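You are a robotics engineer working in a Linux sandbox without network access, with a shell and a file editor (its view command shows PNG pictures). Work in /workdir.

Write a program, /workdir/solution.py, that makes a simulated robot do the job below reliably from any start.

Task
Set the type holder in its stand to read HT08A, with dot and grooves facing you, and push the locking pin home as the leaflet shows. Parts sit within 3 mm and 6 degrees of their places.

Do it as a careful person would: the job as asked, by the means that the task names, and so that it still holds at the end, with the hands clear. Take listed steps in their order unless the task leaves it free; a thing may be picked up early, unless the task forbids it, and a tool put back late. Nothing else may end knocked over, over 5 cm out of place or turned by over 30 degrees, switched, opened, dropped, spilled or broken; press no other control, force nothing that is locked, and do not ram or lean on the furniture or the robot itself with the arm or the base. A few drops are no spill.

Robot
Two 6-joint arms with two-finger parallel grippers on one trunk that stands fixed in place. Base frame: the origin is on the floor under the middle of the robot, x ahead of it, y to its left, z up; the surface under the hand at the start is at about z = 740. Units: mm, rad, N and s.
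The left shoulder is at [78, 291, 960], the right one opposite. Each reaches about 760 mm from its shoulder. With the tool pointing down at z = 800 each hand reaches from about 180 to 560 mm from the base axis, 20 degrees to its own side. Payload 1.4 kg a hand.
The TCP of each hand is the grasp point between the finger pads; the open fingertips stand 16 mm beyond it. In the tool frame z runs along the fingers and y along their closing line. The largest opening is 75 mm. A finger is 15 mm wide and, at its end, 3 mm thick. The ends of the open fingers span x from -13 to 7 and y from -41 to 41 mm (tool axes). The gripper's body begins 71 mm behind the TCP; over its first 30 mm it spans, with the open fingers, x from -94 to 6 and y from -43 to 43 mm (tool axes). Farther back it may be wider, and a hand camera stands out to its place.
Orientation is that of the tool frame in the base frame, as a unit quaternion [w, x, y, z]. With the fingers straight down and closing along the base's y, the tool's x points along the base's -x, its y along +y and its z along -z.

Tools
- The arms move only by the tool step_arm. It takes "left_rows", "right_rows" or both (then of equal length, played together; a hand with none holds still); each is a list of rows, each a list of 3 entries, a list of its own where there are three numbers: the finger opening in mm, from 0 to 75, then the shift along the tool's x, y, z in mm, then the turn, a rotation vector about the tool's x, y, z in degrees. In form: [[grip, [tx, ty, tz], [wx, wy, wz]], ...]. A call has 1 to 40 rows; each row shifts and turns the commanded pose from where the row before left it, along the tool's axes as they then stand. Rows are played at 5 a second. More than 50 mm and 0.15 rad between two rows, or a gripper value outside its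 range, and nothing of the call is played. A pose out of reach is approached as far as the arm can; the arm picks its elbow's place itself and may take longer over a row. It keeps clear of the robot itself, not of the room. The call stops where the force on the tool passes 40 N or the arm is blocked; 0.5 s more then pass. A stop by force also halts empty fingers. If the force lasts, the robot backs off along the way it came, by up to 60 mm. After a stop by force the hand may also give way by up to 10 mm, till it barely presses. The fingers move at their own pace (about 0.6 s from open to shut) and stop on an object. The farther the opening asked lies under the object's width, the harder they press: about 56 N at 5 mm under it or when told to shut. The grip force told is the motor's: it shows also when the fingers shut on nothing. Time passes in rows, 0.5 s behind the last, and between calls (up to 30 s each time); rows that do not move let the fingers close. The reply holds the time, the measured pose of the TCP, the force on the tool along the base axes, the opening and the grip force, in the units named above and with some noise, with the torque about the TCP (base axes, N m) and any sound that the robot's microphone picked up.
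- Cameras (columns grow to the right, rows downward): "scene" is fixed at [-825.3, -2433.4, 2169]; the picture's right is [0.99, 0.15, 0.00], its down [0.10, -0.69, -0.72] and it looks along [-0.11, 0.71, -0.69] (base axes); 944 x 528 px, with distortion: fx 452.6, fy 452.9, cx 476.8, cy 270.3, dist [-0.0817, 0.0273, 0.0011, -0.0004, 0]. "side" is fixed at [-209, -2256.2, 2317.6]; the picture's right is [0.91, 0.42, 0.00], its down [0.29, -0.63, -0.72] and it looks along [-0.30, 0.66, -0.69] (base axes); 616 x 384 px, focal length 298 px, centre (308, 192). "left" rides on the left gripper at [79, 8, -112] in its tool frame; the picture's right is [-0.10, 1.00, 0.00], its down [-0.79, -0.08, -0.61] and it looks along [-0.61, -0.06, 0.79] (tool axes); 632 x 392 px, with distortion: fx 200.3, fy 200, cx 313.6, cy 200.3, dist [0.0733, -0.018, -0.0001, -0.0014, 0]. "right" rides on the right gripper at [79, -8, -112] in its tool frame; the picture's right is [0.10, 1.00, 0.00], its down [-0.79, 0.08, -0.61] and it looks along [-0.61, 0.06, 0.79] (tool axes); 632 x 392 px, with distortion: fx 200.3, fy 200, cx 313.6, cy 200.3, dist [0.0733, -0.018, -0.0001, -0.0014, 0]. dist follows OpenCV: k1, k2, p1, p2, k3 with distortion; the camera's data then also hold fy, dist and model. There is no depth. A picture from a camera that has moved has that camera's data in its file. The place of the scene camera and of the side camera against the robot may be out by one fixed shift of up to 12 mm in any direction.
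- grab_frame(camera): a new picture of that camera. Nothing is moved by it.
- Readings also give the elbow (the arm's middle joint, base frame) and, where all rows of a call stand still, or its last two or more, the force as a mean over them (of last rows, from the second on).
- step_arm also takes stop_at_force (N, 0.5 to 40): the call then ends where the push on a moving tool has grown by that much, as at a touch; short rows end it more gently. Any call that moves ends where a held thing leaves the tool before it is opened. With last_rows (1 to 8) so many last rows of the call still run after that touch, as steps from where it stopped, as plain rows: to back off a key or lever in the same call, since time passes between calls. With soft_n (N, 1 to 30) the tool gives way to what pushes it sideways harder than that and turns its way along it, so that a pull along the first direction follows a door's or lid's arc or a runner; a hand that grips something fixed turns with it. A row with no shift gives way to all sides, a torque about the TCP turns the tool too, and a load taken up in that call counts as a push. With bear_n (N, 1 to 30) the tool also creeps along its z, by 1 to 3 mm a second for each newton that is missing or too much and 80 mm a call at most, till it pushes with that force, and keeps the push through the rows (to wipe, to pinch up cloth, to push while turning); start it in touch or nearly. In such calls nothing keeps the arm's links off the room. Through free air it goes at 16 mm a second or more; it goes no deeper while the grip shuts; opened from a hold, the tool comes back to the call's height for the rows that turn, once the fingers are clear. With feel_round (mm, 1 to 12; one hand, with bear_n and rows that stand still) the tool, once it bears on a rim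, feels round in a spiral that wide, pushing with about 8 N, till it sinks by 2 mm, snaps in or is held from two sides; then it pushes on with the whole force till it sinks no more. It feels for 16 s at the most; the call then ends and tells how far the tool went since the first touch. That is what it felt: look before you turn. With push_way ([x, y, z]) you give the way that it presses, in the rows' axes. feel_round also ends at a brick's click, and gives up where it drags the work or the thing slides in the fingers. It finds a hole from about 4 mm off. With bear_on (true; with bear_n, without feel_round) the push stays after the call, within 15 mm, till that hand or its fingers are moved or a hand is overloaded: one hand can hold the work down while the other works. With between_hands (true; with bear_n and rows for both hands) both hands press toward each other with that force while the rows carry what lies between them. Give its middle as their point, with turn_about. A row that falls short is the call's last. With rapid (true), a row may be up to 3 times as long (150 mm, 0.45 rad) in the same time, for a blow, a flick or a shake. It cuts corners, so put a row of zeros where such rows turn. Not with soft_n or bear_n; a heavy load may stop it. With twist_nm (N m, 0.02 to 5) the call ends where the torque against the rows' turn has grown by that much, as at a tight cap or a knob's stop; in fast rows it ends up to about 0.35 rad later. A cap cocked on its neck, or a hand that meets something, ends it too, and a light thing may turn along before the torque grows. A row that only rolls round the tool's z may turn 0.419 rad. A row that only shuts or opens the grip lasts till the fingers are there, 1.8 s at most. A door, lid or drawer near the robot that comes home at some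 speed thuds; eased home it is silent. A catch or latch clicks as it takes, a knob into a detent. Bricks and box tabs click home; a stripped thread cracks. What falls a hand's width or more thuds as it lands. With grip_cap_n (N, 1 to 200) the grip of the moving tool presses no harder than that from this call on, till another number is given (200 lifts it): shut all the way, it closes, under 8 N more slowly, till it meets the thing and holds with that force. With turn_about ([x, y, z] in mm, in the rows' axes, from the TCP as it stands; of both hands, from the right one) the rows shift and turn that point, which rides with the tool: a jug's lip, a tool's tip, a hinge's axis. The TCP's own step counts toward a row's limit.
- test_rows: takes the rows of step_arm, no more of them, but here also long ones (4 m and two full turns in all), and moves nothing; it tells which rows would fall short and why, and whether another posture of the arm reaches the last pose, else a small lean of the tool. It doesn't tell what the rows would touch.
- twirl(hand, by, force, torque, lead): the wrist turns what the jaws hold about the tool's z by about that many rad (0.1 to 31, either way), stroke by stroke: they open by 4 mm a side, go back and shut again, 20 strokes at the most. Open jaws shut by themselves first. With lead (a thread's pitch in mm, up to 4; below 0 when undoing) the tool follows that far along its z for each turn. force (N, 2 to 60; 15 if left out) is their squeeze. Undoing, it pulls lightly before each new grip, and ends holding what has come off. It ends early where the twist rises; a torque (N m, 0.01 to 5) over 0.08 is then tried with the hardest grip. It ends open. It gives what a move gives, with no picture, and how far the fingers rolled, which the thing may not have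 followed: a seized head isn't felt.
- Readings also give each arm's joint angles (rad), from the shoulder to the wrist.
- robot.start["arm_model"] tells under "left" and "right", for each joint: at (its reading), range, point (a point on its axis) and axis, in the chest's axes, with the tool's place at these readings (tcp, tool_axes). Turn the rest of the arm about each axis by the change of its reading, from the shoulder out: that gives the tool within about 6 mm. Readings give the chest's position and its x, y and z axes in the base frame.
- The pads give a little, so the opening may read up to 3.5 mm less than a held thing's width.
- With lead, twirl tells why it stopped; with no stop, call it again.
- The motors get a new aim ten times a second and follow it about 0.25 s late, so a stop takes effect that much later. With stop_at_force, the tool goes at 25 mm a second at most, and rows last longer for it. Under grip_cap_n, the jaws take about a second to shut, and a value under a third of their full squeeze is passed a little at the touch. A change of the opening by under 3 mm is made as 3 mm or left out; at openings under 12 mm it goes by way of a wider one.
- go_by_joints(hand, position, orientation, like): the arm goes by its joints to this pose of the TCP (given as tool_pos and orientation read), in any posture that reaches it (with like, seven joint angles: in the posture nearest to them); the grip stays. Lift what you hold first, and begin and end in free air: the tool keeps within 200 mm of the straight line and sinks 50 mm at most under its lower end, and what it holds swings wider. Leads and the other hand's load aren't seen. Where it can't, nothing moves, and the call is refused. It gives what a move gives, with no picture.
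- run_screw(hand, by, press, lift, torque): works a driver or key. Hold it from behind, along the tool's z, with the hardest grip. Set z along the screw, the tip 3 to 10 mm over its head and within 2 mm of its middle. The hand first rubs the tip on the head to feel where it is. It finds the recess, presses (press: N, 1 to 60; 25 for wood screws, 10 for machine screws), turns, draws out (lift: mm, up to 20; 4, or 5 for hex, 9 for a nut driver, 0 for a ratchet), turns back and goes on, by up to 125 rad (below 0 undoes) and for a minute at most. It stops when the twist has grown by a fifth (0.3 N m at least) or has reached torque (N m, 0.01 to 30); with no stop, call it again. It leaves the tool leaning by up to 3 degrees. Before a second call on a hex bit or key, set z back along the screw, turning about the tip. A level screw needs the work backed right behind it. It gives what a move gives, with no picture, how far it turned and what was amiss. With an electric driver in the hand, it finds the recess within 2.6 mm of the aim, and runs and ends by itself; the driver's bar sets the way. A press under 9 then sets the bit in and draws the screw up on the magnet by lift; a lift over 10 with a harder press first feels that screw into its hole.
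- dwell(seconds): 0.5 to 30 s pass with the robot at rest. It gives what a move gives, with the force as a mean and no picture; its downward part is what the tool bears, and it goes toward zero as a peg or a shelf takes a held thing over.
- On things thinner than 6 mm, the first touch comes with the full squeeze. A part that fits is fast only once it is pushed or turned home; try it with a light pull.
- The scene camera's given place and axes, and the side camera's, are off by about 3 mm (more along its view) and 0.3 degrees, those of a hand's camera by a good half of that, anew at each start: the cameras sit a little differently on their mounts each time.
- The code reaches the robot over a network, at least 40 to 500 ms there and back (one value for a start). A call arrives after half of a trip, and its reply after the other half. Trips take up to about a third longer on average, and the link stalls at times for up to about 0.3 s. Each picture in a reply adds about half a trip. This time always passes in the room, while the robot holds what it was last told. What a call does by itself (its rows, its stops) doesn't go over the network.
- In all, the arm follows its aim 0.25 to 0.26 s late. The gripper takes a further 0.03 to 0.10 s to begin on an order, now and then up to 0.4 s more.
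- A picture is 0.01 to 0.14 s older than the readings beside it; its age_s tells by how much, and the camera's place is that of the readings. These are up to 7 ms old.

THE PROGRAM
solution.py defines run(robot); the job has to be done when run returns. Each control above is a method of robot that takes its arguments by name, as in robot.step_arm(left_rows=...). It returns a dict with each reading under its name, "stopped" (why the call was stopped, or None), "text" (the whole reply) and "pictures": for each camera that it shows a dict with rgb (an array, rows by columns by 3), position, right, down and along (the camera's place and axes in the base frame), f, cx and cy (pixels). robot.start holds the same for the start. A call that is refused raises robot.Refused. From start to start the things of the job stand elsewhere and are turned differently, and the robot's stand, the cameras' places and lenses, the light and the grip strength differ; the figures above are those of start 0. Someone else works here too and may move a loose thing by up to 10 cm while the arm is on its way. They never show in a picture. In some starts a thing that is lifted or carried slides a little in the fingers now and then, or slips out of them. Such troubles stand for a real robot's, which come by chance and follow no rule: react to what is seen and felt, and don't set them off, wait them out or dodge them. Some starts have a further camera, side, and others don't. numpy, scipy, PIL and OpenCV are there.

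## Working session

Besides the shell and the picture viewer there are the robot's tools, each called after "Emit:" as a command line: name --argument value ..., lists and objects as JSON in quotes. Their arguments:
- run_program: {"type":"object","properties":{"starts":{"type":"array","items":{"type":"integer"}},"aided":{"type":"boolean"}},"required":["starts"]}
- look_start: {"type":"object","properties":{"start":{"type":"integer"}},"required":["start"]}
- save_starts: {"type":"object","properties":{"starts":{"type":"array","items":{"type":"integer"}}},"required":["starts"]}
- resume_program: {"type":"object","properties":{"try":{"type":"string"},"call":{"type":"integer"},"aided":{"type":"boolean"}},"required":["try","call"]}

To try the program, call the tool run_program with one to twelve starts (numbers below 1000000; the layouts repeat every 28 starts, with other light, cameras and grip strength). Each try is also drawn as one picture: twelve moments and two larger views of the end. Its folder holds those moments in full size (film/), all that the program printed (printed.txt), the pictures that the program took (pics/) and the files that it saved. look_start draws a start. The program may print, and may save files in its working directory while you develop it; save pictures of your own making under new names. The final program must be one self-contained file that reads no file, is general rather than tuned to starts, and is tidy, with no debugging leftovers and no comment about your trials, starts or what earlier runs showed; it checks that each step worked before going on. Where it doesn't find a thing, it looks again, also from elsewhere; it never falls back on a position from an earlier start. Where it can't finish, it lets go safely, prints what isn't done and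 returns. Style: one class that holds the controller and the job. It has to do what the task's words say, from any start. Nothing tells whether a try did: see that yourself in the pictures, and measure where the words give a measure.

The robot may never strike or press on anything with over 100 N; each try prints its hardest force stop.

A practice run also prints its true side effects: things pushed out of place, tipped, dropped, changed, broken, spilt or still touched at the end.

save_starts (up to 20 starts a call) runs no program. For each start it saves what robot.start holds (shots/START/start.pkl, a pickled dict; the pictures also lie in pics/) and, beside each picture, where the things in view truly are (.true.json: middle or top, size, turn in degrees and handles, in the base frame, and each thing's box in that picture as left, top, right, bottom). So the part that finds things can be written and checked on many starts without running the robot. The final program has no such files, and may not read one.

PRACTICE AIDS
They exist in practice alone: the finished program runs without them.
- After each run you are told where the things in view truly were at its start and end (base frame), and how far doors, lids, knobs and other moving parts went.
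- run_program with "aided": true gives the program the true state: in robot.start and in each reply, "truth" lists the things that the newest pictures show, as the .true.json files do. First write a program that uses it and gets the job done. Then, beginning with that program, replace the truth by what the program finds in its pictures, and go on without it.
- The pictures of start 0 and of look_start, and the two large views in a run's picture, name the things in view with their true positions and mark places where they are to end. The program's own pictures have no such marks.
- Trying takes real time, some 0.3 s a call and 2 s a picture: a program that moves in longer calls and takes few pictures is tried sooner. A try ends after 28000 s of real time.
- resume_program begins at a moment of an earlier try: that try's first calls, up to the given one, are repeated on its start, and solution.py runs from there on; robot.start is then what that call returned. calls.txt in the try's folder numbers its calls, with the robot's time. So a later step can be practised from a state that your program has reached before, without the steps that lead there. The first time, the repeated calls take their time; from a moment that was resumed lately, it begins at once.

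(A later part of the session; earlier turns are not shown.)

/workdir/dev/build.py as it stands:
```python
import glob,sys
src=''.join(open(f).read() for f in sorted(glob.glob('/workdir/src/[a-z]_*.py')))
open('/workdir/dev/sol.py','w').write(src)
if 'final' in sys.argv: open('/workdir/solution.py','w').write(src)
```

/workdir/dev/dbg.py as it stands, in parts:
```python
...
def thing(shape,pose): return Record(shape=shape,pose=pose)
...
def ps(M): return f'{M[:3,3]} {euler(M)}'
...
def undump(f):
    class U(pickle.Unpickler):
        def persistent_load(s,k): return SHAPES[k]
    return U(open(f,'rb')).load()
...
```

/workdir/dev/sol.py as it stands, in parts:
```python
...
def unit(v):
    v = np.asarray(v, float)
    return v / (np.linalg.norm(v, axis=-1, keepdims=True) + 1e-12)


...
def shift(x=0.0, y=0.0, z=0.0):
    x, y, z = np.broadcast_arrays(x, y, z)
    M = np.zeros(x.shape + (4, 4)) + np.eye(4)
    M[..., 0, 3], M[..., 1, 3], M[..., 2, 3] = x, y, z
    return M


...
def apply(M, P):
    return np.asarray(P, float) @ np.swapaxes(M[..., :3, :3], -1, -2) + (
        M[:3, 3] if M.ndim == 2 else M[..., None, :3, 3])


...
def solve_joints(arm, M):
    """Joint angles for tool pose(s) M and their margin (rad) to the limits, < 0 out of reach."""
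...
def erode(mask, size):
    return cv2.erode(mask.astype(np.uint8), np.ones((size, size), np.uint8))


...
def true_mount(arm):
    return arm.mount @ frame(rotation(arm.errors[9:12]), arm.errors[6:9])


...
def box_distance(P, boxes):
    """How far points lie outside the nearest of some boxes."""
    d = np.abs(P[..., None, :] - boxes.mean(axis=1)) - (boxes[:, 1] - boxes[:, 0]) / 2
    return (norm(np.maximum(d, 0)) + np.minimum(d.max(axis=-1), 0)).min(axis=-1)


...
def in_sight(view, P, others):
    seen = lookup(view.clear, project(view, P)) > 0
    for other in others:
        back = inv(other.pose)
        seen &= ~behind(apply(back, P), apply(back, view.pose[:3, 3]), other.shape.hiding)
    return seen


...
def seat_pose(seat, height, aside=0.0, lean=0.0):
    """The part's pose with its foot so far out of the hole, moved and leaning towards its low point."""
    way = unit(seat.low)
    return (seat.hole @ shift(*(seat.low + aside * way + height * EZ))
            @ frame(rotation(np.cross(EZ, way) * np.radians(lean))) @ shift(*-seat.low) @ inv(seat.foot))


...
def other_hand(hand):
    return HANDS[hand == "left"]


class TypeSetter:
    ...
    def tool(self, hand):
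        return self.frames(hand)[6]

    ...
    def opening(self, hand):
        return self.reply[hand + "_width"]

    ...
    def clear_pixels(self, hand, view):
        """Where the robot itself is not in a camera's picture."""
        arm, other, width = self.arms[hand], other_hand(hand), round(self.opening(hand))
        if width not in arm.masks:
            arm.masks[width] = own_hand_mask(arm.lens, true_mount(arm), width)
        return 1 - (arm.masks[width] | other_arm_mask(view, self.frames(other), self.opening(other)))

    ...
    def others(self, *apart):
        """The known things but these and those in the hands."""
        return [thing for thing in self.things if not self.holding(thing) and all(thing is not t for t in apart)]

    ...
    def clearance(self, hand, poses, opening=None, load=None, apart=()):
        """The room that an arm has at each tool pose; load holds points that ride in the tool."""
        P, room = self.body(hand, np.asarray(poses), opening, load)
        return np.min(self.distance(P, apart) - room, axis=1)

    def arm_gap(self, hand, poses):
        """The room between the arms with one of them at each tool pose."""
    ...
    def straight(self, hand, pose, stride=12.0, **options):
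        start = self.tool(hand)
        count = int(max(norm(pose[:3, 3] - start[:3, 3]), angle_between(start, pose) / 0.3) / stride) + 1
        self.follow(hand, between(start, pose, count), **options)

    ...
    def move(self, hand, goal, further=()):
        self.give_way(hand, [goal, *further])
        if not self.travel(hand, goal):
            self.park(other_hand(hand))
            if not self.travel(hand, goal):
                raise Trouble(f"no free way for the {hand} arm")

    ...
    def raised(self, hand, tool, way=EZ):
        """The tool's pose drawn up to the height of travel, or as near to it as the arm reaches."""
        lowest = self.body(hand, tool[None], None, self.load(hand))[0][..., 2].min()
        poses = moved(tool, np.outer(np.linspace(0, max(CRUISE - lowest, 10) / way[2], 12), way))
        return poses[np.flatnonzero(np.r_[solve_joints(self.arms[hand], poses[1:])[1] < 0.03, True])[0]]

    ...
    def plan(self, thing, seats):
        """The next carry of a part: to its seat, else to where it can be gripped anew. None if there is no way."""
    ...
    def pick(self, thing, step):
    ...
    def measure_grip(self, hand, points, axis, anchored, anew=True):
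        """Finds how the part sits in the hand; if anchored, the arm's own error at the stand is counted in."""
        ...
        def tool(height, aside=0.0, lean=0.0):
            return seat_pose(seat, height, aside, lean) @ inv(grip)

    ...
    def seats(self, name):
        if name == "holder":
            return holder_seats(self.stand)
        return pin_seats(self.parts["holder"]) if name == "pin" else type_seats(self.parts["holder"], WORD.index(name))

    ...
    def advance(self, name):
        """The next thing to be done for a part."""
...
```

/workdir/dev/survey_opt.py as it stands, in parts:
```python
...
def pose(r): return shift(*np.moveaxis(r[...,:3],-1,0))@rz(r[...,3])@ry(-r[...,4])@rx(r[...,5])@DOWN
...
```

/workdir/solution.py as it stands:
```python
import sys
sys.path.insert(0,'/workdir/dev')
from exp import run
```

```bash
cd /workdir; cat src/n_find.py src/d_shape.py
```

```text
    # ------------------------------------------------------------ looking

    def look_at(self, hand, points, liking, reach=(175, 215, 270)):
        """A picture of the points from the free place whose line of sight is liked best, or None."""
        arm, points, here = self.arms[hand], np.array(points), self.tool(hand)
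        targets = apply(arm.mount, (np.array(reach)[:, None, None] * SIGHTS).reshape(-1, 3))
        poses = (shift(*points.mean(axis=0)) @ OUTLOOKS[:, None] @ shift(*-targets.T)).reshape(-1, 4, 4)
        poses = np.concatenate([[here], poses[solve_joints(arm, poses)[1] > 0.12]])
        sights = (poses @ arm.mount)[:, :3, 3] - points.mean(axis=0)
        merits = (liking(unit(sights)) - np.maximum(norm(sights), reach[0]) / 700 - angle_between(poses, here) / 1500
                  - norm(poses[:, :3, 3] - here[:3, 3]) / 4000 + 0.1 * (np.arange(len(poses)) == 0))
        order, tried = np.argsort(-merits), 0
        things = [thing for thing in self.others() if box_distance(apply(inv(thing.pose), points), thing.shape.boxes).min() > 0]
        for some in np.array_split(order, len(order) // 60 + 1):
            for i in some[(self.clearance(hand, poses[some]) > 18) & (self.arm_gap(hand, poses[some]) > 33)]:
                view = Record(lens=arm.lens, pose=poses[i] @ true_mount(arm))
                view.clear = erode(self.clear_pixels(hand, view), 9)
                ray = points.mean(axis=0) + np.outer(np.arange(25, 150, 5), unit(sights[i]))
                if in_sight(view, points, things).all() and (self.room is None or room_distance(self.room, ray).min() > 0):
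                    if i == 0 or self.travel(hand, poses[i]):
                        return self.look(hand)
                    tried += 1
                    if tried > 3:
                        return None
        return None

    def look_from(self, points, direction, reach=(175, 215, 270)):
        """A picture of the points from about this direction, by the free hand that is better placed."""
        middle, free = np.mean(points, axis=0), [hand for hand in HANDS if not self.arms[hand].held]

        def nearest_sight(hand):
            arm = self.arms[hand]
            poses = shift(*middle) @ OUTLOOKS @ shift(*-apply(arm.mount, reach[0] * EZ))
            sights = unit((poses @ arm.mount)[:, :3, 3] - middle) @ direction
            return np.max(sights * (solve_joints(arm, poses)[1] > 0.12)) - norm(self.tool(hand)[:3, 3] - middle) / 4000

        for hand in sorted(free, key=nearest_sight, reverse=True):
            other = other_hand(hand)
            if other in free and norm(self.tool(other)[:2, 3] - middle[:2]) < 250:
                self.travel(other, PARKED[other])
            view = self.look_at(hand, points, lambda sights: 2 * sights @ direction, reach)
            if view:
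                return view
        return None

    def look_round(self, point, count=6):
        """Pictures of a place and its surroundings from all sides."""
        point = np.r_[point[:2], TABLE + 45]
        views = [self.look_from([point], unit([np.cos(angle), np.sin(angle), 1.1 + 0.7 * (k % 2)]), (230, 270))
                 for k, angle in enumerate(np.linspace(0, 2 * np.pi, count, endpoint=False))]
        return [view for view in views if view]

    def survey(self, turn=0):
        """Pictures of the whole table from both hands."""
        views = []
        for hand in HANDS[::-1]:
            self.park(other_hand(hand))
            for place in SURVEY[hand]:
                pose = leaning(*place) @ rz(turn)
                if solve_joints(self.arms[hand], pose)[1] > 0.03 and self.travel(hand, pose):
                    views.append(self.look(hand))
        return views

    def calibrate(self, views):
        for hand, arm in self.arms.items():
            own = [view for view in views if view.hand == hand]
            arm.hue = table_hue(own)
            for view in own:
                mark_table(view, arm.hue)
        for reach, cell, sigma, step in ((16, 3, 5, 16), (8, 1.5, 1.5, 28), (4, 1.2, 0.7, 24)):
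            miss = adjust_errors(self.arms, views, match_table(views, reach, cell, step), sigma)
        for arm in self.arms.values():
            arm.masks = {}
        return miss

    # ------------------------------------------------------------ finding things

    def take_stock(self):
        """Calibrates the arms, finds the stand and the parts, and maps what else is on the table."""
        views = self.survey()
        self.calibrate(views)
        for turn in (20, -20, None):
            solid, extent = hull(vote(views))
            self.stand = find_fixture(STAND, views, solid, extent, 25)
            if self.stand and self.stand.agreement > 0.4:
                break
            if turn is None:
                raise Trouble("the stand isn't found")
            views = views[::2] + self.survey(turn)
        self.things, self.fixed = [self.stand], [self.stand]
        self.area = extent & (VOXELS[:, 1].reshape(GRID)[..., 0] > self.stand.pose[1, 3] - 330)
        for shape, name in ((TYPE_BLOCK, None), (HOLDER, "holder"), (HOLDER_BLOCK, None), (PIN, "pin"), (TYPE, "type")):
            if name:
                self.search(shape, views, self.area)
            else:
                block = find_fixture(shape, views, solid, self.area, 45, self.things)
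                self.things += [block] if block and block.agreement > 0.4 else []
        self.room = map_room(views, self.things, self.stand)

    def search(self, shape, views, area):
        """Looks in pictures for parts of a shape and takes note of those that show well."""
        votes = vote(views)
        if shape is TYPE:
            found = [thing for thing in find_types(views, votes, area[..., None], self.things)
                     if thing.evidence > READABLE or thing.agreement > 0.57]
        elif shape is HOLDER:
            found = [find_holder(views, hull(votes)[0], area, self.things)]
        else:
            found = [find_pin(views, votes, area, self.things)]
        for thing in found:
            if thing and (shape is TYPE or thing.agreement > (0.44 if shape is HOLDER else 0.36)):
                self.things.append(thing)
                thing.name = thing.name if shape is TYPE else "holder" if shape is HOLDER else "pin"
                self.enrol(thing)

    def enrol(self, thing):
        """Files a part under its name, in place of any earlier sighting."""
        if thing.shape is not TYPE or thing.evidence > READABLE:
            earlier = self.parts.get(thing.name, thing)
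            if earlier is not thing and not any(earlier is other for other in self.fixed):
                self.forget(earlier)
            self.parts.setdefault(thing.name, thing)

    def forget(self, thing):
        self.things = [other for other in self.things if other is not thing]
        self.parts = {name: part for name, part in self.parts.items() if part is not thing}

    def inspect(self, thing):
        """Looks at a part from more sides until it is sure what it is and which way it faces."""
        views, thing.inspected = [], True
        normals = np.vstack([-EY, EY, EZ, -EZ, EX, -EX]) @ thing.pose[:3, :3].T
        for normal in normals[normals[:, 2] > -0.6][:6 if thing.shape is TYPE else 2]:
            if thing.sure:
                break
            rim = np.max(thing.shape.boxes[0] @ thing.pose[:3, :3].T @ normal)
            view = self.look_from([thing.pose[:3, 3] + (rim + 1) * normal], unit(normal + 0.6 * EZ))
            views += [view] if view else []
            if views and thing.shape is TYPE:
                refit(thing, views, spread(0.8, 1), others=self.others(thing), reaches=(3, 2, 1.5))
                read_type(thing, [view] if view else [], self.others(thing))
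                if len(views) > 1 and thing.agreement < 0.35:
                    self.lose(thing)
                    return False
                self.enrol(thing)
            elif views:
                turn_to_dot(thing, views, self.others(thing))
        return thing.sure


# ---------------------------------------------------------------- the parts' shapes
# Seen from the front, x runs to the right, y to the back and z up. An edge sample holds its
# point, its direction, the normals of its two faces and, if known, the way to its darker side.

TYPE_HALF = np.array([7.0, 7.0, 21.5])
HEAD_HALF = np.array([47.0, 13.5, 13.5])
SHANK_RADIUS, HOLDER_HEIGHT = 9.0, 67.0
SLOT_PITCH, SLOT_HALF, SLOT_DEPTH = 17.1, 7.3, 20.0
PIN_HOLE = np.array([47.0, -8.0, -10.7])
PIN_SHAFT, PIN_HEAD, PIN_HEAD_RADIUS = 90.0, 18.0, 7.0
PLATE, SEAT, RAILS = 7.6, 48.5, 53.0


def edge(a, b, first, second, dark=(0, 0, 0), gap=2.5):
    a, b = np.array(a, float), np.array(b, float)
    length = norm(b - a)
    count = max(1, round((length - 2) / gap))
    along = 1 + (np.arange(count) + 0.5) * (length - 2) / count
    return np.array([[a + unit(b - a) * t, unit(b - a), first, second, dark] for t in along])


def box_edges(low, high, skip=(), dark=False, gap=2.5):
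    """The edges of a box but those of the faces (axis, 0 for low or 1 for high) in skip."""
    corners, edges = np.array([low, high], float), []
    for k in range(3):
        i, j = (k + 1) % 3, (k + 2) % 3
        for a, b in ((0, 0), (0, 1), (1, 0), (1, 1)):
            if (i, a) not in skip and (j, b) not in skip:
                ends = corners.copy()
                ends[:, i], ends[:, j] = corners[a, i], corners[b, j]
                first, second = np.eye(3)[i] * (2 * a - 1), np.eye(3)[j] * (2 * b - 1)
                edges.append(edge(*ends, first, second, -dark * unit(first + second), gap))
    return np.vstack(edges)


def ring(centre, normal, radius, rim=False, dark=False):
    u = unit(np.cross(normal, [0.3, 0.5, 0.8]))
    angles = np.linspace(0, 2 * np.pi, int(3 * radius), endpoint=False)
    spokes = np.outer(np.cos(angles), u) + np.outer(np.sin(angles), np.cross(normal, u))
    return np.array([[centre + radius * d, np.cross(normal, d), normal, d if rim else normal, -dark * d]
                     for d in spokes])


def make_shape(edges, boxes, rods=(), hiding=None):
    """boxes enclose the thing; the first `hiding` of them also hide what is behind them."""
    lines = [edge(a, b, EZ, -EZ, gap=5) for a, b, radius in rods if radius < 3]
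    return Record(edges=np.vstack(edges), sketch=np.vstack([np.vstack(edges)[::3], *lines]), rods=rods,
                  boxes=np.array(boxes, float), hiding=np.array(boxes[:hiding], float),
                  radius=norm(np.abs(boxes).max(axis=(0, 1))),
                  skin=np.vstack([box_skin(*box, 7.0) for box in boxes]))


def block_shape(length, depth, height):
    box = (-length / 2, -depth / 2, 0), (length / 2, depth / 2, height)
    return make_shape([box_edges(*box, [(2, 0)], gap=4)], [box])


def holder_shape():
    head = (-HEAD_HALF - [0, 0, 13.5], HEAD_HALF - [0, 0, 13.5])
    edges = [box_edges(*head, gap=3.5), ring([0, -13.5, -11], -EY, 5), ring(PIN_HOLE, EX, 4)]
    for slot in range(-2, 3):
        for out in (EX, EY, -EX, -EY):
            middle, half = slot * SLOT_PITCH * EX + SLOT_HALF * out, SLOT_HALF * np.cross(EZ, out)
            edges.append(edge(middle - half, middle + half, EZ, EZ, -out, 3.5))
    return make_shape(edges, [head, ((-9, -9, -HOLDER_HEIGHT), (9, 9, -27))],
                      [((0, 0, -62), (0, 0, -29), SHANK_RADIUS)], hiding=1)


def stand_shape():
    plate, body = ((-61.5, -36.5, 0), (61.5, 36.5, PLATE)), ((-34, -21.5, PLATE), (34, 21.5, SEAT))
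    rails = [((-34, y, SEAT), (34, y + 7.5, RAILS)) for y in (-21.5, 14)]
    edges = [box_edges(*plate, [(2, 0)], gap=5), box_edges(*body, [(2, 1)], gap=4),
             ring(SEAT * EZ, EZ, 9.55, dark=True), ring([0, -21.5, 35.3], -EY, 5)]
    edges += [box_edges(*rail, [(2, 0)], gap=5) for rail in rails]
    for side in (-1, 1):
        edges += [edge([34 * side, -14, SEAT], [34 * side, 14, SEAT], side * EX, EZ, gap=4),
                  ring([50 * side, 0, PLATE + 1], EZ, 5.5)]
    bolts = [((x - 6, -6, PLATE), (x + 6, 6, PLATE + 5)) for x in (-50, 50)]
    return make_shape(edges, [plate, body, *rails, *bolts], hiding=4)


def pin_shape():
    head = ((0, -7, -7), (PIN_HEAD, 7, 7))
    return make_shape([ring(0 * EX, -EX, 7, rim=True), ring(PIN_HEAD * EX, EX, 7, rim=True)],
                      [((0, -5, -5), (PIN_HEAD, 5, 5)), head, ((-PIN_SHAFT, -2.5, -2.5), (0, 2.5, 2.5))],
                      [((-84, 0, 0), (-1, 0, 0), 2.5), ((0, 0, 0), (PIN_HEAD, 0, 0), 7.0)], hiding=1)


TYPE = make_shape([box_edges(-TYPE_HALF, TYPE_HALF, dark=True)], [(-TYPE_HALF, TYPE_HALF)])
HOLDER, STAND, PIN = holder_shape(), stand_shape(), pin_shape()
TYPE_BLOCK, HOLDER_BLOCK = block_shape(176, 84, 16), block_shape(68, 68, 38)


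def behind(P, eye, boxes):
    """Which points a box hides from the eye."""
    way = eye - P
    way = np.where(np.abs(way) < 1e-6, 1e-6, way)
    a, b = (boxes[:, None, 0] + 0.3 - P) / way, (boxes[:, None, 1] - 0.3 - P) / way
    enter, leave = np.minimum(a, b).max(axis=2), np.maximum(a, b).min(axis=2)
    return np.any((leave > np.maximum(enter, 0)) & (enter < 1), axis=0)


def in_sight(view, P, others):
    seen = lookup(view.clear, project(view, P)) > 0
    for other in others:
        back = inv(other.pose)
        seen &= ~behind(apply(back, P), apply(back, view.pose[:3, 3]), other.shape.hiding)
    return seen


def facing(edges, eye):
    """Which edge samples show to the eye(s); those of a dark thing only on its outline."""
    toward = unit(eye[..., None, :] - edges[:, 0])
    first, second = np.sum(toward * edges[:, 2], axis=-1), np.sum(toward * edges[:, 3], axis=-1)
    outline_only = edges[:, 4].any(axis=1) & np.any(edges[:, 2] != edges[:, 3], axis=1)
    return np.where(outline_only, first * second < 0, np.maximum(first, second) > 0.12)


def outline(shape, pose, view, others=()):
    """Points, directions and darker sides of the edges that a view shows, in the base frame."""
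    eye = apply(inv(pose), view.pose[:3, 3])
    edges = [shape.edges[facing(shape.edges, eye)]]
    for a, b, radius in shape.rods:
        axis = edge(a, b, EZ, EZ, gap=3.0)
        across = eye - a - axis[0, 1] * ((eye - a) @ axis[0, 1])
        near = min(radius / norm(across), 1)
        for side in (-1, 1):
            edges.append(axis.copy())
            edges[-1][:, 0] += radius * (near * unit(across) + side * np.sqrt(1 - near ** 2)
                                         * np.cross(axis[0, 1], unit(across)))
    edges = np.vstack(edges)
    edges = edges[~behind(edges[:, 0], eye, shape.hiding)]
    P = apply(pose, edges[:, 0])
    seen = in_sight(view, P, others)
    return P[seen], edges[seen, 1] @ pose[:3, :3].T, edges[seen, 4] @ pose[:3, :3].T


def silhouette(view, things, grow=0):
    mask = np.zeros_like(view.clear)
    for thing in things:
        for box in thing.shape.boxes:
            fill_hull(mask, project(view, apply(thing.pose, box_skin(*box, 30.0))))
    return dilate(mask, 2 * grow + 1)


# ---------------------------------------------------------------- fitting shapes to pictures

def add_edges(view):
    """The picture's grain, and its edge directions as doubled angles, sharp and blurred."""
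    view.smooth = blur(view.rgb, 0.6)
    view.grain = 3 + 3 * np.median(norm(view.smooth[:170:2, 2::2] - view.smooth[:170:2, 1:-1:2]))
    dv, du = np.gradient(view.smooth, axis=(0, 1))
    uu, vv, uv = (np.sum(a * b, axis=2) for a, b in ((du, du), (dv, dv), (du, dv)))
    power = uu + vv
    field = np.dstack([vv - uu, -2 * uv]) / (np.maximum(power, 2 * blur(power, 1.5)) + view.grain ** 2)[..., None]
    field = (field * view.clear[..., None]).astype(np.float32)
    view.fields = [field, blur(field, 1.5)]


def doubled(along):
    along = unit(along)
    return np.stack([along[..., 0] ** 2 - along[..., 1] ** 2, 2 * along[..., 0] * along[..., 1]], axis=-1)


def outlines(things, view, others=()):
    parts = [outline(detailed(t), t.pose, view, [o for o in (*things, *others) if o is not t]) for t in things]
    return [np.vstack(column) for column in zip(*parts)]


def best_offset(things, views, offsets, others=()):
    """The offset that lays the things' edges best on those of the pictures."""
    total = np.zeros(len(offsets))
    for view in views:
        P, directions, _ = outlines(things, view, others)
        if len(P):
            along = doubled(project(view, P + 0.5 * directions) - project(view, P))
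            total += np.sum(sample(view.fields[0], project(view, P + offsets[:, None])) * along, axis=(1, 2))
    return offsets[np.argmax(total * (1 - 0.15 * (norm(offsets) / norm(offsets).max()) ** 2))]


def across_view(view, point, reach, step=0.7):
    """Offsets of a point at right angles to the line of sight."""
    sight = unit(point - view.pose[:3, 3])
    u = unit(np.cross(sight, view.pose[:3, 0]))
    steps = np.arange(-round(reach / step), round(reach / step) + 1) * step
    return lattice(steps, steps) @ np.array([u, np.cross(sight, u)])


def find_edges(view, P, directions, darker, reach):
    """For each sample: the picture's normal, the way along it to the edge, the edge's weight."""
    uv = project(view, P)
    along = unit(project(view, P + 0.5 * directions) - uv)
    normal = along[:, ::-1] * [-1, 1]
    steps = np.arange(-reach - 1, reach + 1.01, 0.5)
    across = uv[:, None] + normal[:, None] * steps[:, None]
    profile = sum(sample(view.smooth, across + k * along[:, None], cv2.INTER_CUBIC) for k in (-0.7, 0.7)) / 2
    slope = profile[:, 2:] - profile[:, :-2]
    sense = np.sign(np.sum((project(view, P + darker) - uv) * normal, axis=1))[:, None]
    strength = np.where(darker.any(axis=1)[:, None], np.maximum(-sense * slope.sum(axis=2), 0) / 1.7, norm(slope))
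    inner, steps = strength[:, 1:-1], steps[2:-2]
    peaks = (inner >= strength[:, :-2]) & (inner > strength[:, 2:])
    merit = peaks * inner / (inner + 2 * view.grain) * np.exp(-(steps / reach) ** 2)
    best, rows = merit.argmax(axis=1), np.arange(len(P))
    peak = strength[rows, best + 1]
    offset = steps[best] + np.clip(0.5 * peak_offset(strength[rows, best], peak, strength[rows, best + 2]), -0.3, 0.3)
    return normal, offset, (merit.max(axis=1) > 0) * peak ** 2 / (peak ** 2 + view.grain ** 2)


def spread(move, degrees, axes=np.eye(4)):
    """The information matrix of a pose known within so many mm and degrees along some axes."""
    R = np.kron(np.eye(2), axes[:3, :3])
    return R @ np.diag(1 / np.r_[np.ones(3) * move, np.ones(3) * np.radians(degrees)] ** 2) @ R.T


LOOSE, RESTING = spread(10, 12), spread((10, 10, 0.5), (0.3, 0.3, 12))


def fit(things, views, prior=LOOSE, start=(0, 0, 0), reaches=(4, 3, 2, 2, 1.5, 1.5), others=(), wobble=0.5):
    """The twist that lays things, moved as one, on the pictures' edges; the share and number of edge samples.

    wobble is the expected shift (pixels) of each picture as a whole."""
    x, agreement = np.r_[start, 0.0, 0.0, 0.0], 0.0
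    for reach in reaches:
        H, g = prior, -prior @ x
        moved = twisted(things[0].pose, x)
        placed = [Record(shape=detailed(t), pose=moved @ inv(things[0].pose) @ t.pose) for t in things]
        agreeing, total = 0.0, 10.0
        for view in views:
            P, directions, darker = outlines(placed, view, others)
            if len(P) < 6:
                continue
            normal, offset, weight = find_edges(view, P, directions, darker, reach)
            agreeing, total = agreeing + np.sum(weight * np.exp(-offset ** 2)), total + len(P)
            uv = project(view, P)
            slope = np.stack([np.sum((project(view, P + 0.5 * d) - uv) * normal, axis=1) * 2 for d in np.eye(3)], 1)
            J = np.c_[slope, np.cross(P - moved[:3, 3], slope), normal]
            weight = weight / (1 + (offset / (0.3 * reach)) ** 2) / 0.6 ** 2
            A, b = J.T @ (weight[:, None] * J), J.T @ (weight * offset)
            own = A[:6, 6:] @ np.linalg.inv(A[6:, 6:] + np.eye(2) / wobble ** 2)
            H, g = H + A[:6, :6] - own @ A[6:, :6], g + b[:6] - own @ b[6:]
        x, agreement = x + np.linalg.solve(H, g), agreeing / total
    return x, agreement, total


def refit(thing, views, prior=LOOSE, offsets=None, others=(), **options):
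    start = (0, 0, 0) if offsets is None else best_offset([thing], views, offsets, others)
    x, thing.agreement, thing.samples = fit([thing], views, prior, start, others=others, **options)
    thing.pose = twisted(thing.pose, x)
    return thing


def anchor(view, things, others=()):
    """Corrects a view's place by things whose places are known; gives the share that agrees."""
    start = best_offset(things, [view], across_view(view, things[0].pose[:3, 3], 8), others)
    x, agreement, _ = fit(things, [view], spread(2, 0.4), start, (2, 2, 1.5, 1.5), others, wobble=0.01)
    view.pose = things[0].pose @ inv(twisted(things[0].pose, x)) @ view.pose
    return agreement
```

```bash
cd /workdir; ls runs | tail -8; ls runs/031_start11 | head -50; ./L 31 | tail -30; ls pics | head -50
```

```text
026_start11
027_start11
028_start11
029_start11
030_start11
031_start11
032_start11
033_start11
093_grip.png
096_grip.png
115_seat.png
135_grip.png
140_grip.png
157_seat.png
181_grip.png
184_grip.png
201_seat.png
221_grip.png
227_grip.png
246_grip.png
249_grip.png
263_seat.png
277_grip.png
295_grip.png
298_grip.png
311_seat.png
calls.txt
film
film.png
log.txt
pics
printed.txt
solution.py
[232 t435] plan 8 left c4.8 o30 [3. 0. 6.] x[-1.  0.  0.] z[-0.  0. -1.] low [ 7. -7.  0.]
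[234 t442]   place a0.77 n118 [-2.1  1.4 -0.1  0.   0.6  0.4]
[236 t444]   place a0.73 n118 [ 0.2 -1.3 -0.2 -0.2  0.2 -0.4]
[246 t460]   grip w12.9 a0.68 anch [0.63, 0.51] slip [-0.4 -0.1 -1.2  0.2 -0.9  0.2] corr [ 0.1 -0.8 -1.  -0.4  0.4  0.1]
[249 t464]   grip w12.9 a0.60 anch [0.59, 0.51] slip [ 0.2 -0.3 -0.1  0.7  0.3 -0.1] corr [ 0.2 -0.3 -1.4 -0.4  0.2  0.2]
[255 t481]   lead True [0.3 -1.6 -4.1]1 [-0.2 -1.1 -12.3]-0 [0.2 -1.2 -18.1]0
[263 t493]   seat a0.53 proud -0.0 [-0.1 -0.  -0.   0.8  0.  -0. ] ([469.0, 82.0, 818.0], -90.0, 0)
[263 t493] == CK advance A
[263 t493] plan A left c17.3 o30 [ 3. -0. 18.] x[ 0.9 -0.  -0.3] z[-0.3  0.  -0.9] rest [380.  360.  761.5] [  0.   0. -90.]
[266 t500]   place a0.71 n90 [ 0.2  0.1 -0.2 -0.2 -0.3 -0.9]
[268 t501]   place a0.67 n90 [-0.7  0.2 -0.3 -0.4 -0.1 -1.5]
[277 t518]   grip w12.9 a0.46 anch [0.0, 0.0] slip [-0.7 -0.6  1.9  0.3  0.7 -0.1] corr [-0.1  0.7 -0.2  0.2  0.   0. ]
[282 t526] == CK advance A
[282 t526] plan A left c5.0 o30 [3. 0. 6.] x[-1.  0.  0.] z[-0.  0. -1.] low [ 7. -7.  0.]
[284 t536]   place a0.78 n90 [-0.4 -0.8 -0.  -0.1  0.4  0.1]
[286 t538]   place a0.74 n90 [ 0.2 -2.2 -0.2 -0.1 -0.1  0.7]
[295 t550]   grip w12.9 a0.57 anch [0.63, 0.48] slip [-0.7 -0.2  1.3  0.7 -0.1  0. ] corr [-1.2 -0.2 -2.6 -0.8  0.2  0.2]
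[298 t552]   grip w12.9 a0.56 anch [0.57, 0.48] slip [ 0.8 -0.1 -1.1  0.4  0.3 -0.1] corr [-0.  -0.5 -1.6 -0.4 -0.3  0.1]
[305 t568]   lead True [1.7 -1.6 -4.3]0 [0.5 -1. -11.7]2 [0.1 -0.7 -19.5]2
[311 t575]   seat a0.58 proud 0.8 [-0.1  0.1  0.8  0.7  0.6 -0.2] ([469.0, 65.0, 818.0], -91.0, 0)
[311 t575] x
Traceback (most recent call last):
  File "/workdir/dev/exp.py", line 69, in run
    try: exec(open('/workdir/dev/todo.py').read(),{**globals(),'j':j})
  File "<string>", line 8, in <module>
  File "/workdir/dev/exp.py", line 18, in advance
    dump(s,f'/workdir/dev/ck/run/{os.getcwd().split("start")[-1]}_{rep["clock"]:.1f}.pkl'); s.robot=r
  File "/workdir/dev/dbg.py", line 94, in dump
    with open(f,'wb') as h: P(h).dump(o)
_pickle.PicklingError: Can't pickle <function <lambda> at 0x7fb55d770c20>: attribute lookup <lambda> on exp failed
m.png
m1.png
m2.png
```

```bash
cd /workdir; cat > dev/todo.py <<'E'
j.advance('A'); j.ck('pin')
T=j.parts['pin']; print('pin',ps(T.pose),j.robot.T.get('pin'))
st=j.plan(T,j.seats('pin'))
E
python3 dev/build.py; sed -n 1,200p dev/dbg.py | cut -c1-220
```

```text
import sys,pickle,time,os
sys.path.insert(0,'/workdir/dev')
from sol import *
np.set_printoptions(precision=2,suppress=True,linewidth=190)
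DOWN=ry(180)
class Logged:
    def __init__(s,r): s.r=r; s.start=r.start; s.log=[('start',{},r.start)]; s.Refused=r.Refused
    def __getattr__(s,n):
        def f(**kw):
            o=getattr(s.r,n)(**kw); s.log.append((n,kw,o)); return o
        return f
    def save(s): pickle.dump(s.log,open('log.pkl','wb'))
class Fake:
    class Refused(Exception): pass
    def __init__(s,L): s.start=L[0][2]
    def grab_frame(s,camera): return s.next
def load(run):
    import glob
    d=glob.glob(f'/workdir/runs/{int(run):03d}_*')[0] if str(run).isdigit() else run
    L=pickle.load(open(d+'/log.pkl','rb'))
    if L[0][2].get('clock',0)>0: L[0]=('start',{},pickle.load(open('/workdir/shots/%d/start.pkl'%int(d.split('start')[-1]),'rb')))
    r=Fake(L); j=TypeSetter(r); j.dir=d; j.L=L
    return j
def views(j,upto=None):
    j.views=[]
    for i,(n,kw,o) in enumerate(j.L[1:],1):
        if 'clock' in o: j.note(o)
        if n=='grab_frame':
            j.robot.next=o; v=TypeSetter.look(j,kw['camera']); v.call=i; v.truth=o.get('truth'); j.views.append(v)
            if upto and len(j.views)>=upto: break
    return j.views
def showcal(j):
    for h,a in j.arms.items():
        p=a.errors; print(h,'off',np.degrees(p[:6]),'mount',p[6:9],np.degrees(p[9:12]),'sag',np.degrees(p[12:18]),'back',np.degrees(p[18:]))
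def grid(ims,cols=3,out='/workdir/pics/m.png'):
    ims=[np.dstack([i]*3) if i.ndim==2 else i for i in ims]
    rows=[ims[i:i+cols] for i in range(0,len(ims),cols)]
    rows=[np.hstack([np.pad(i,((0,max(j.shape[0] for j in r)-i.shape[0]),(0,3),(0,0))) for i in r]) for r in rows if r]
    W=max(r.shape[1] for r in rows); cv2.imwrite(out,np.vstack([np.pad(r,((0,3),(0,W-r.shape[1]),(0,0))) for r in rows])[...,::-1].astype(np.uint8))
def euler(M): return Rotation.from_matrix(M[:3,:3]).as_euler('xyz',True)
def draw(v,things,size=460,pad=14,gain=1.,dots=True,centre=None,others=()):
    U=[project(v,outline(detailed(t),t.pose,v,[o for o in [*things,*others] if o is not t])[0]) for t in things]
    A=project(v,np.vstack([apply(t.pose,t.shape.skin) for t in (things if centre is None else [centre])])); A=A[A[:,0]>-900]
    if not len(A): return np.zeros((size,size,3),np.uint8)
    c=(A.min(0)+A.max(0))/2;h=(A.max(0)-A.min(0)).max()/2+pad; s=size/2/h
    W=np.array([[s,0,s*(h-c[0])],[0,s,s*(h-c[1])]]);im=cv2.warpAffine(v.rgb,W,(size,size),flags=cv2.INTER_CUBIC)
    im=np.clip(255*(im/255.*gain)**(0.8 if gain>1 else 1),0,255).astype(np.uint8)
    if dots:
      for u,col in zip(U,[(0,255,0),(255,255,0),(255,0,255),(0,255,255)]*9):
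        for p in u@W[:,:2].T+W[:,2]: cv2.circle(im,tuple(int(x) for x in p*16),12,col,-1,cv2.LINE_AA,4)
    return im
def thing(shape,pose): return Record(shape=shape,pose=pose)
def seterr(j,f='/workdir/dev/err11.pkl'):
    for h,(e,hue) in pickle.load(open(f,'rb')).items(): j.arms[h].errors=e; j.arms[h].hue=hue
    return j
def ps(M): return f'{M[:3,3]} {euler(M)}'
import glob
SETS={int(d.split('start')[-1]):d for d in sorted(glob.glob('/workdir/runs/01[789]_*')) if os.path.exists(d+'/log.pkl') and os.path.getsize(d+'/log.pkl')>1e7}
NAMES={'figure eight type':'8','figure zero type':'0','type holder':'holder','locking pin':'pin',**{f'letter {c} type':c.upper() for c in 'ahtvmx'}}
def dataset(s,fresh=False):
    j=load(SETS[s]); V=views(j); f=f'/workdir/dev/ck/cal{s}.pkl'
    if fresh or not os.path.exists(f):
        t=time.time(); miss=j.calibrate(V); print(s,'cal',len(miss),np.median(miss).round(2),round(time.time()-t,1))
        pickle.dump(({h:(a.errors,a.hue) for h,a in j.arms.items()},[v.scatter for v in V]),open(f,'wb'))
    E,S=pickle.load(open(f,'rb'))
    for h,(e,hue) in E.items(): j.arms[h].errors=e; j.arms[h].hue=hue
    for v,sc in zip(V,S): v.scatter=sc; place_view(j.arms[v.hand],v); mark_table(v,j.arms[v.hand].hue)
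    j.T={NAMES.get(t['name'],t['name']):t for v in V for t in v.truth}
    return j,V
PAL=np.array([(0,0,60),(200,200,200),(200,120,40),(0,0,0),(255,255,0),(255,0,0),(0,140,255),(0,200,0)],np.uint8)
def topimg(a,lo,hi,k=2.2):
    im=cv2.applyColorMap(np.clip((a[::-1,::-1]-lo)/(hi-lo)*255,0,255).astype(np.uint8),cv2.COLORMAP_TURBO)[...,::-1]
    return cv2.resize(im,None,fx=k,fy=k,interpolation=cv2.INTER_NEAREST)
def tilt(M): return np.degrees(np.arccos(np.clip(M[2,2],-1,1)))
def nearest(j,p):
    n=min(j.T,key=lambda n:norm(np.array(j.T[n]['centre'])-p)); return n,np.round(p-j.T[n]['centre'],1)
def basics(s,fresh=False):
    j,V=dataset(s); f=f'/workdir/dev/ck/bas{s}.pkl'; W=vote(V); solid,ext=hull(W)
    if fresh or not os.path.exists(f):
        st=find_fixture(STAND,V,solid,ext,25); H=find_holder(V,solid,ext,[st]); P=find_pin(V,W,ext,[st,H]); pickle.dump([t.pose for t in (st,H,P)],open(f,'wb'))
    B=[thing(sh,p) for sh,p in zip((STAND,HOLDER,PIN),pickle.load(open(f,'rb')))]
    return j,V,W,solid,ext,B

def stocked(s,fresh=False):
    f=f'/workdir/dev/ck/stock{s}.pkl'
    if fresh or not os.path.exists(f):
        j,V=dataset(s); j.survey=lambda: V; j.calibrate=lambda v: None; t=time.time(); j.take_stock(); print('stock',round(time.time()-t,1))
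        del j.survey,j.calibrate,j.views,j.L; j.robot=None; j.reply={k:v for k,v in j.reply.items() if k!='pictures'}; dump(j,f)
    return undump(f)
SHAPES=dict(TYPE=TYPE,HOLDER=HOLDER,STAND=STAND,PIN=PIN,TYPE_BLOCK=TYPE_BLOCK,HOLDER_BLOCK=HOLDER_BLOCK)
def dump(o,f):
    class P(pickle.Pickler):
        def persistent_id(s,x): return next((k for k,v in SHAPES.items() if v is x),None)
    with open(f,'wb') as h: P(h).dump(o)
def undump(f):
    class U(pickle.Unpickler):
        def persistent_load(s,k): return SHAPES[k]
    return U(open(f,'rb')).load()
def gdesc(G): return f"{G[:3,3]+PAD*G[:3,2]} x{G[:3,0].round(1)} z{G[:3,2].round(1)}"
```

Emit:
resume_program --try "031_start11" --call 282

```text
start 11: the program ran to its end; ended at 579 s after 33 calls; force stops 0; side effects: none; picture: runs/034_start11/film.png
truly, at the start (base frame, mm): type holder middle [246.0, 131.0, 773.0], turned -101.0 degrees; figure eight type middle [392.0, 35.0, 761.0], turned 123.0 degrees; letter a type middle [576.0, 87.0, 761.0], turned 143.0 degrees; letter h type middle [309.0, 288.0, 761.0], turned 126.0 degrees; figure zero type middle [441.0, 230.0, 761.0], turned -141.0 degrees; letter t type middle [549.0, 4.0, 761.0], turned -138.0 degrees; locking pin middle [281.0, -115.0, 745.0], turned -4.0 degrees; pin rest middle [350.0, -45.0, 752.0], turned -90.0 degrees; letter v type middle [317.0, 219.0, 767.0], turned -90.0 degrees; letter x type middle [317.0, 127.0, 767.0], turned -90.0 degrees; letter m type middle [363.0, 173.0, 767.0], turned -90.0 degrees; medium collet middle [315.0, -215.0, 760.0], turned -90.0 degrees; type block middle [340.0, 150.0, 748.0], turned -90.0 degrees; chuck body middle [405.0, -218.0, 779.0], turned -90.0 degrees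; small collet middle [315.0, -280.0, 760.0], turned -90.0 degrees; chuck body middle [475.0, -218.0, 779.0], turned -90.0 degrees
truly, at the end (base frame, mm): type holder middle [470.0, 100.0, 784.0], turned -90.0 degrees; figure eight type middle [469.0, 83.0, 818.0], turned -91.0 degrees; letter a type middle [469.0, 66.0, 818.0], turned -91.0 degrees; letter h type middle [470.0, 133.0, 818.0], turned -90.0 degrees; figure zero type middle [469.0, 100.0, 818.0], turned -91.0 degrees; letter t type middle [470.0, 117.0, 818.0], turned -90.0 degrees; pin rest middle [350.0, -45.0, 752.0], turned -90.0 degrees; letter x type middle [317.0, 127.0, 767.0], turned -90.0 degrees; letter m type middle [363.0, 173.0, 767.0], turned -90.0 degrees; type block middle [340.0, 150.0, 748.0], turned -90.0 degrees; holder block middle [500.0, 250.0, 759.0], turned -90.0 degrees; medium collet middle [315.0, -215.0, 760.0], turned -90.0 degrees; letter v type middle [317.0, 219.0, 767.0], turned -90.0 degrees; chuck body middle [405.0, -218.0, 779.0], turned -90.0 degrees; chuck body middle [475.0, -218.0, 779.0], turned -90.0 degrees; chuck block middle [475.0, -218.0, 755.0], turned -90.0 degrees
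```

```bash
cd /workdir; ./L | tail -8; cat dev/show.py; ls start0/pics
```

```text
[295 t550]   grip w12.9 a0.71 anch [0.63, 0.49] slip [-1.  -0.2  0.4  0.7 -0.5 -0.2] corr [-0.  -1.6 -0.8 -0.5 -0.2  0.1]
[298 t552]   grip w12.9 a0.54 anch [0.6, 0.47] slip [ 0.5  0.  -0.6  0.3  0.4 -0.1] corr [ 0.1 -0.6 -1.7 -0.5 -0.3  0.2]
[307 t570]   lead True [-3.  2.2 -0.7]1 [1.8 -1.7 -2. ]-1 [2. -2.4 -5.5]-1 [0.7 -1.3 -12.4]2 [-0.1 -0.6 -19.1]6
[315 t579]   seat a0.56 proud 0.0 [-0.2  0.4  0.   0.7  0.2  0.2] None
[315 t579] == CK pin
pin [ 311.47 -118.71  745.6 ] [-0.77 -2.53 -4.84] None
[315 t579] plan pin left c6.4 o30 [9. 0. 4.] x[-1.  0.  0.] z[-0.  0. -1.] low [0. 0. 0.]
[315 t579] end 35
import sys,glob,os
from dbg import *
d=sorted(glob.glob('/workdir/runs/*'))[-1] if len(sys.argv)<2 or sys.argv[1]=='-' else glob.glob(f'/workdir/runs/{int(sys.argv[1]):03d}_*')[0]
F=sorted(glob.glob(d+'/[0-9]*.png'))
if len(sys.argv)>2: F=[f for f in F if any(os.path.basename(f).startswith(f'{int(k):03d}') for k in sys.argv[2:])]
print(d,[os.path.basename(f) for f in F])
grid([cv2.imread(f)[...,::-1] for f in F],2)
000_left.json
000_left.png
000_right.json
000_right.png
000_scene.json
000_scene.png
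000_side.json
000_side.png
```

View /workdir/runs/034_start11/film.png

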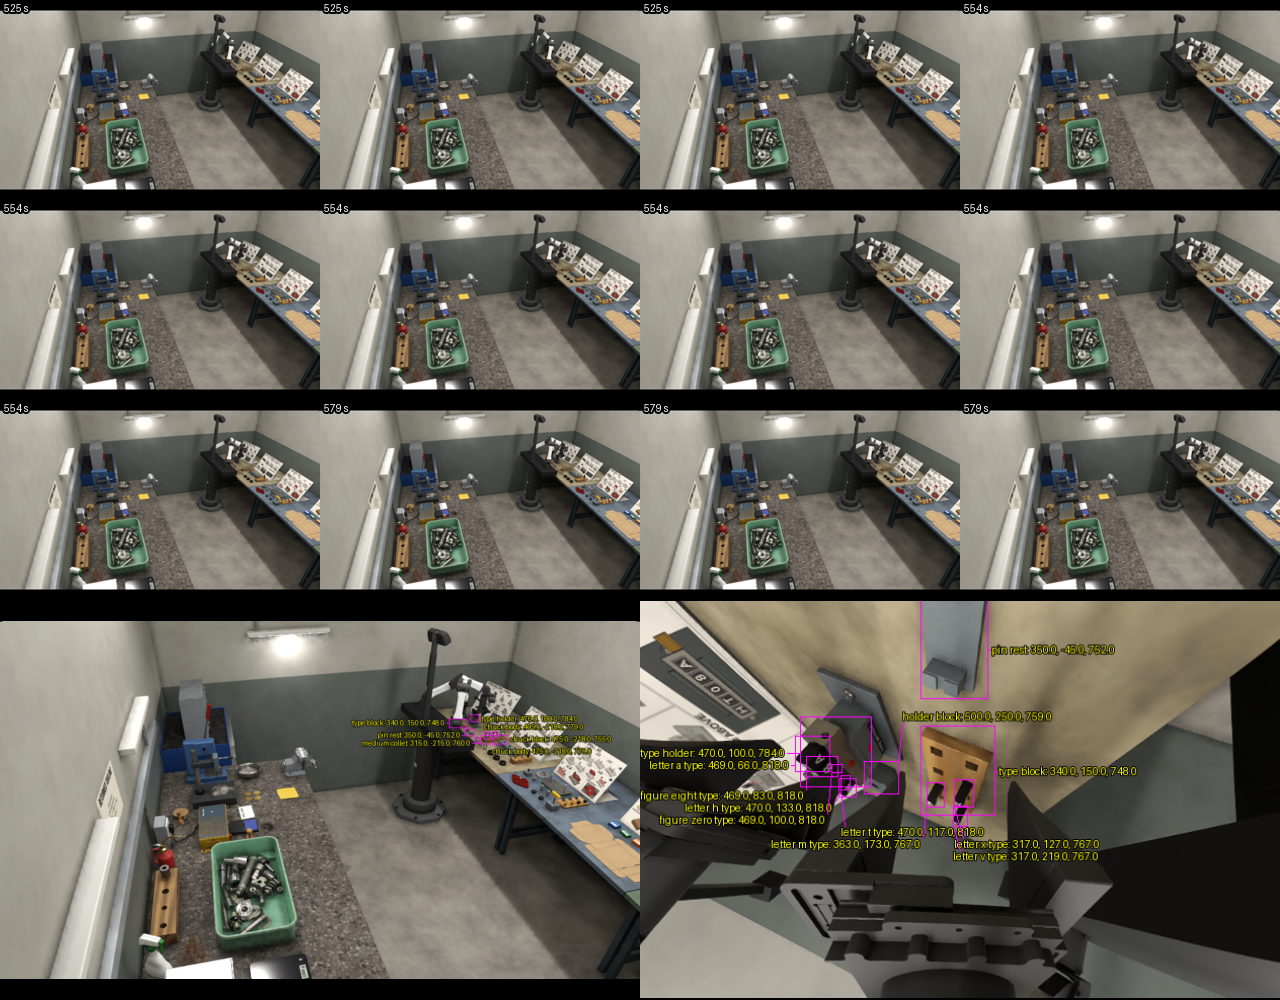

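```bash
cd /workdir; cat > dev/todo.py <<'E'
T=j.parts['pin']; seats=j.seats('pin'); st=j.plan(T,seats); j.pick(T,st); hand=st.hand; seat=st.seat
axis,mouth,grip=seat.hole[:3,2],seat.hole[:3,3],T.grip
print('w',j.opening(hand),ps(seat.hole))
j.move(hand,j.raised(hand,seat_pose(seat,seat.hover)@inv(grip)))
for h in (seat.hover,6):
    j.straight(hand,seat_pose(seat,h)@inv(grip),8); grip=j.measure_grip(hand,[mouth+2*axis,apply(T.pose@seat.foot,-EZ)],axis,True,h==seat.hover)
j.g=grip; j.st=st; j.ck('pinheld')
E
```

```text
(no output)
```

Emit:
resume_program --try "034_start11" --call 315

```text
start 11: the program ran to its end; ended at 608 s after 15 calls; force stops 0; side effects: type pin is still touched; picture: runs/035_start11/film.png
truly, at the start (base frame, mm): type holder middle [246.0, 131.0, 773.0], turned -101.0 degrees; figure eight type middle [392.0, 35.0, 761.0], turned 123.0 degrees; letter a type middle [576.0, 87.0, 761.0], turned 143.0 degrees; letter h type middle [309.0, 288.0, 761.0], turned 126.0 degrees; figure zero type middle [441.0, 230.0, 761.0], turned -141.0 degrees; letter t type middle [549.0, 4.0, 761.0], turned -138.0 degrees; locking pin middle [281.0, -115.0, 745.0], turned -4.0 degrees; pin rest middle [350.0, -45.0, 752.0], turned -90.0 degrees; letter v type middle [317.0, 219.0, 767.0], turned -90.0 degrees; letter x type middle [317.0, 127.0, 767.0], turned -90.0 degrees; letter m type middle [363.0, 173.0, 767.0], turned -90.0 degrees; medium collet middle [315.0, -215.0, 760.0], turned -90.0 degrees; type block middle [340.0, 150.0, 748.0], turned -90.0 degrees; chuck body middle [405.0, -218.0, 779.0], turned -90.0 degrees; small collet middle [315.0, -280.0, 760.0], turned -90.0 degrees; chuck body middle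 [475.0, -218.0, 779.0], turned -90.0 degrees
truly, at the end (base frame, mm): type holder middle [470.0, 100.0, 784.0], turned -90.0 degrees; figure eight type middle [469.0, 83.0, 818.0], turned -91.0 degrees; letter a type middle [469.0, 66.0, 818.0], turned -91.0 degrees; letter h type middle [470.0, 133.0, 818.0], turned -90.0 degrees; figure zero type middle [469.0, 100.0, 818.0], turned -91.0 degrees; letter t type middle [470.0, 117.0, 818.0], turned -90.0 degrees; locking pin middle [457.0, -2.0, 815.0], turned -89.0 degrees; pin rest middle [350.0, -45.0, 752.0], turned -90.0 degrees; chuck body middle [475.0, -218.0, 779.0], turned -90.0 degrees; chuck body middle [405.0, -218.0, 779.0], turned -90.0 degrees; chuck block middle [475.0, -218.0, 755.0], turned -90.0 degrees; large collet middle [315.0, -345.0, 760.0], turned -90.0 degrees; chuck body middle [545.0, -218.0, 779.0], turned -90.0 degrees; knurled nut middle [320.0, -425.0, 752.0], turned -90.0 degrees; small collet middle [315.0, -280.0, 760.0], turned -90.0 degrees; medium collet middle [315.0, -215.0, 760.0], turned -90.0 degrees
```

```bash
cd /workdir; ./L | tail -12; python3 dev/show.py
```

```text
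runs/035_start11
resume 579.1 /workdir/dev/ck/run/11_578.9.pkl
[315 t579] plan pin left c6.4 o30 [9. 0. 4.] x[-1.  0.  0.] z[-0.  0. -1.] low [0. 0. 0.]
[319 t590]   place a0.49 n105 [0.  0.4 0.  0.  0.  0.9]
[321 t592]   place a0.46 n105 [-0.3 -0.1  0.   0.   0.   0.1]
w 12.2 [456.75  52.16 806.68] [89.25 69.92 -1.24]
[328 t606]   ONE VIEW
[328 t606]   grip w12.2 a0.48 anch [0.0] slip [-1.5 -0.5  4.   0.  -4.3 -0.3] corr [-0.6  0.   0.2 -0.   0.1  0. ]
[330 t607]   ONE VIEW
[330 t607]   grip w12.2 a0.49 anch [0.47] slip [-0.3 -0.2  0.3 -0.  -0.1  0.1] corr [ 0.8  0.3 -0.4 -0.  -0.   0.3]
[330 t607] == CK pinheld
[330 t607] end 13
/workdir/runs/035_start11 ['328_grip.png', '330_grip.png']
```

View /workdir/pics/m.png

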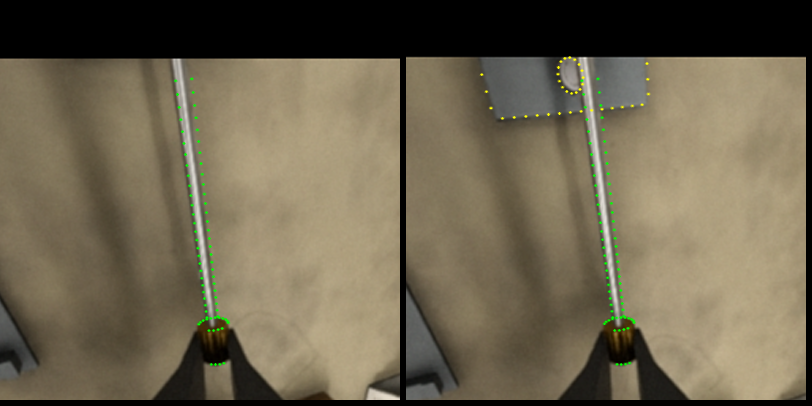

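```bash
cd /workdir; ls runs/035_start11/*.pkl; cat > dev/tmp5.py <<'E'
from exp import *
import exp
j,a=undump('/workdir/runs/035_start11/330_oneview.pkl')
hand,points,axis,_=a; print(points,axis); o=other_hand(hand); arm=j.arms[o]; points=np.array(points)
print('tool',ps(j.tool(hand)),'other',ps(j.tool(o)))
reach=(175,215,270)
targets = apply(arm.mount, (np.array(reach)[:, None, None] * SIGHTS).reshape(-1, 3))
poses = (shift(*points.mean(axis=0)) @ OUTLOOKS[:, None] @ shift(*-targets.T)).reshape(-1, 4, 4)
poses=poses[solve_joints(arm, poses)[1] > 0.12]; print(len(poses))
c=j.clearance(o,poses); g=j.arm_gap(o,poses); print((c>18).sum(),(g>33).sum(),((c>18)&(g>33)).sum())
things = [thing for thing in j.others() if box_distance(apply(inv(thing.pose), points), thing.shape.boxes).min() > 0]
for i in np.flatnonzero((c>18)&(g>33))[::4]:
    view = Record(lens=arm.lens, pose=poses[i] @ true_mount(arm)); view.clear = erode(j.clear_pixels(o, view), 9)
    s=unit(view.pose[:3,3]-points.mean(0))
    print(ps(poses[i]),s,g[i].round(),in_sight(view,points,[]),in_sight(view,points,things))
E
cd dev; python3 tmp5.py | head -50
```

```text
runs/035_start11/328_oneview.pkl
runs/035_start11/330_oneview.pkl
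[array([456.73,  50.16, 806.69]), array([456.86,  47.97, 806.28])] [-0.01 -1.    0.  ]
tool [450.08 -51.69 823.22] [160.04  -3.96  90.44] other [ 310.29 -370.21  948.97] [ 179.98   -0.33 -179.7 ]
735
547 0 0
```

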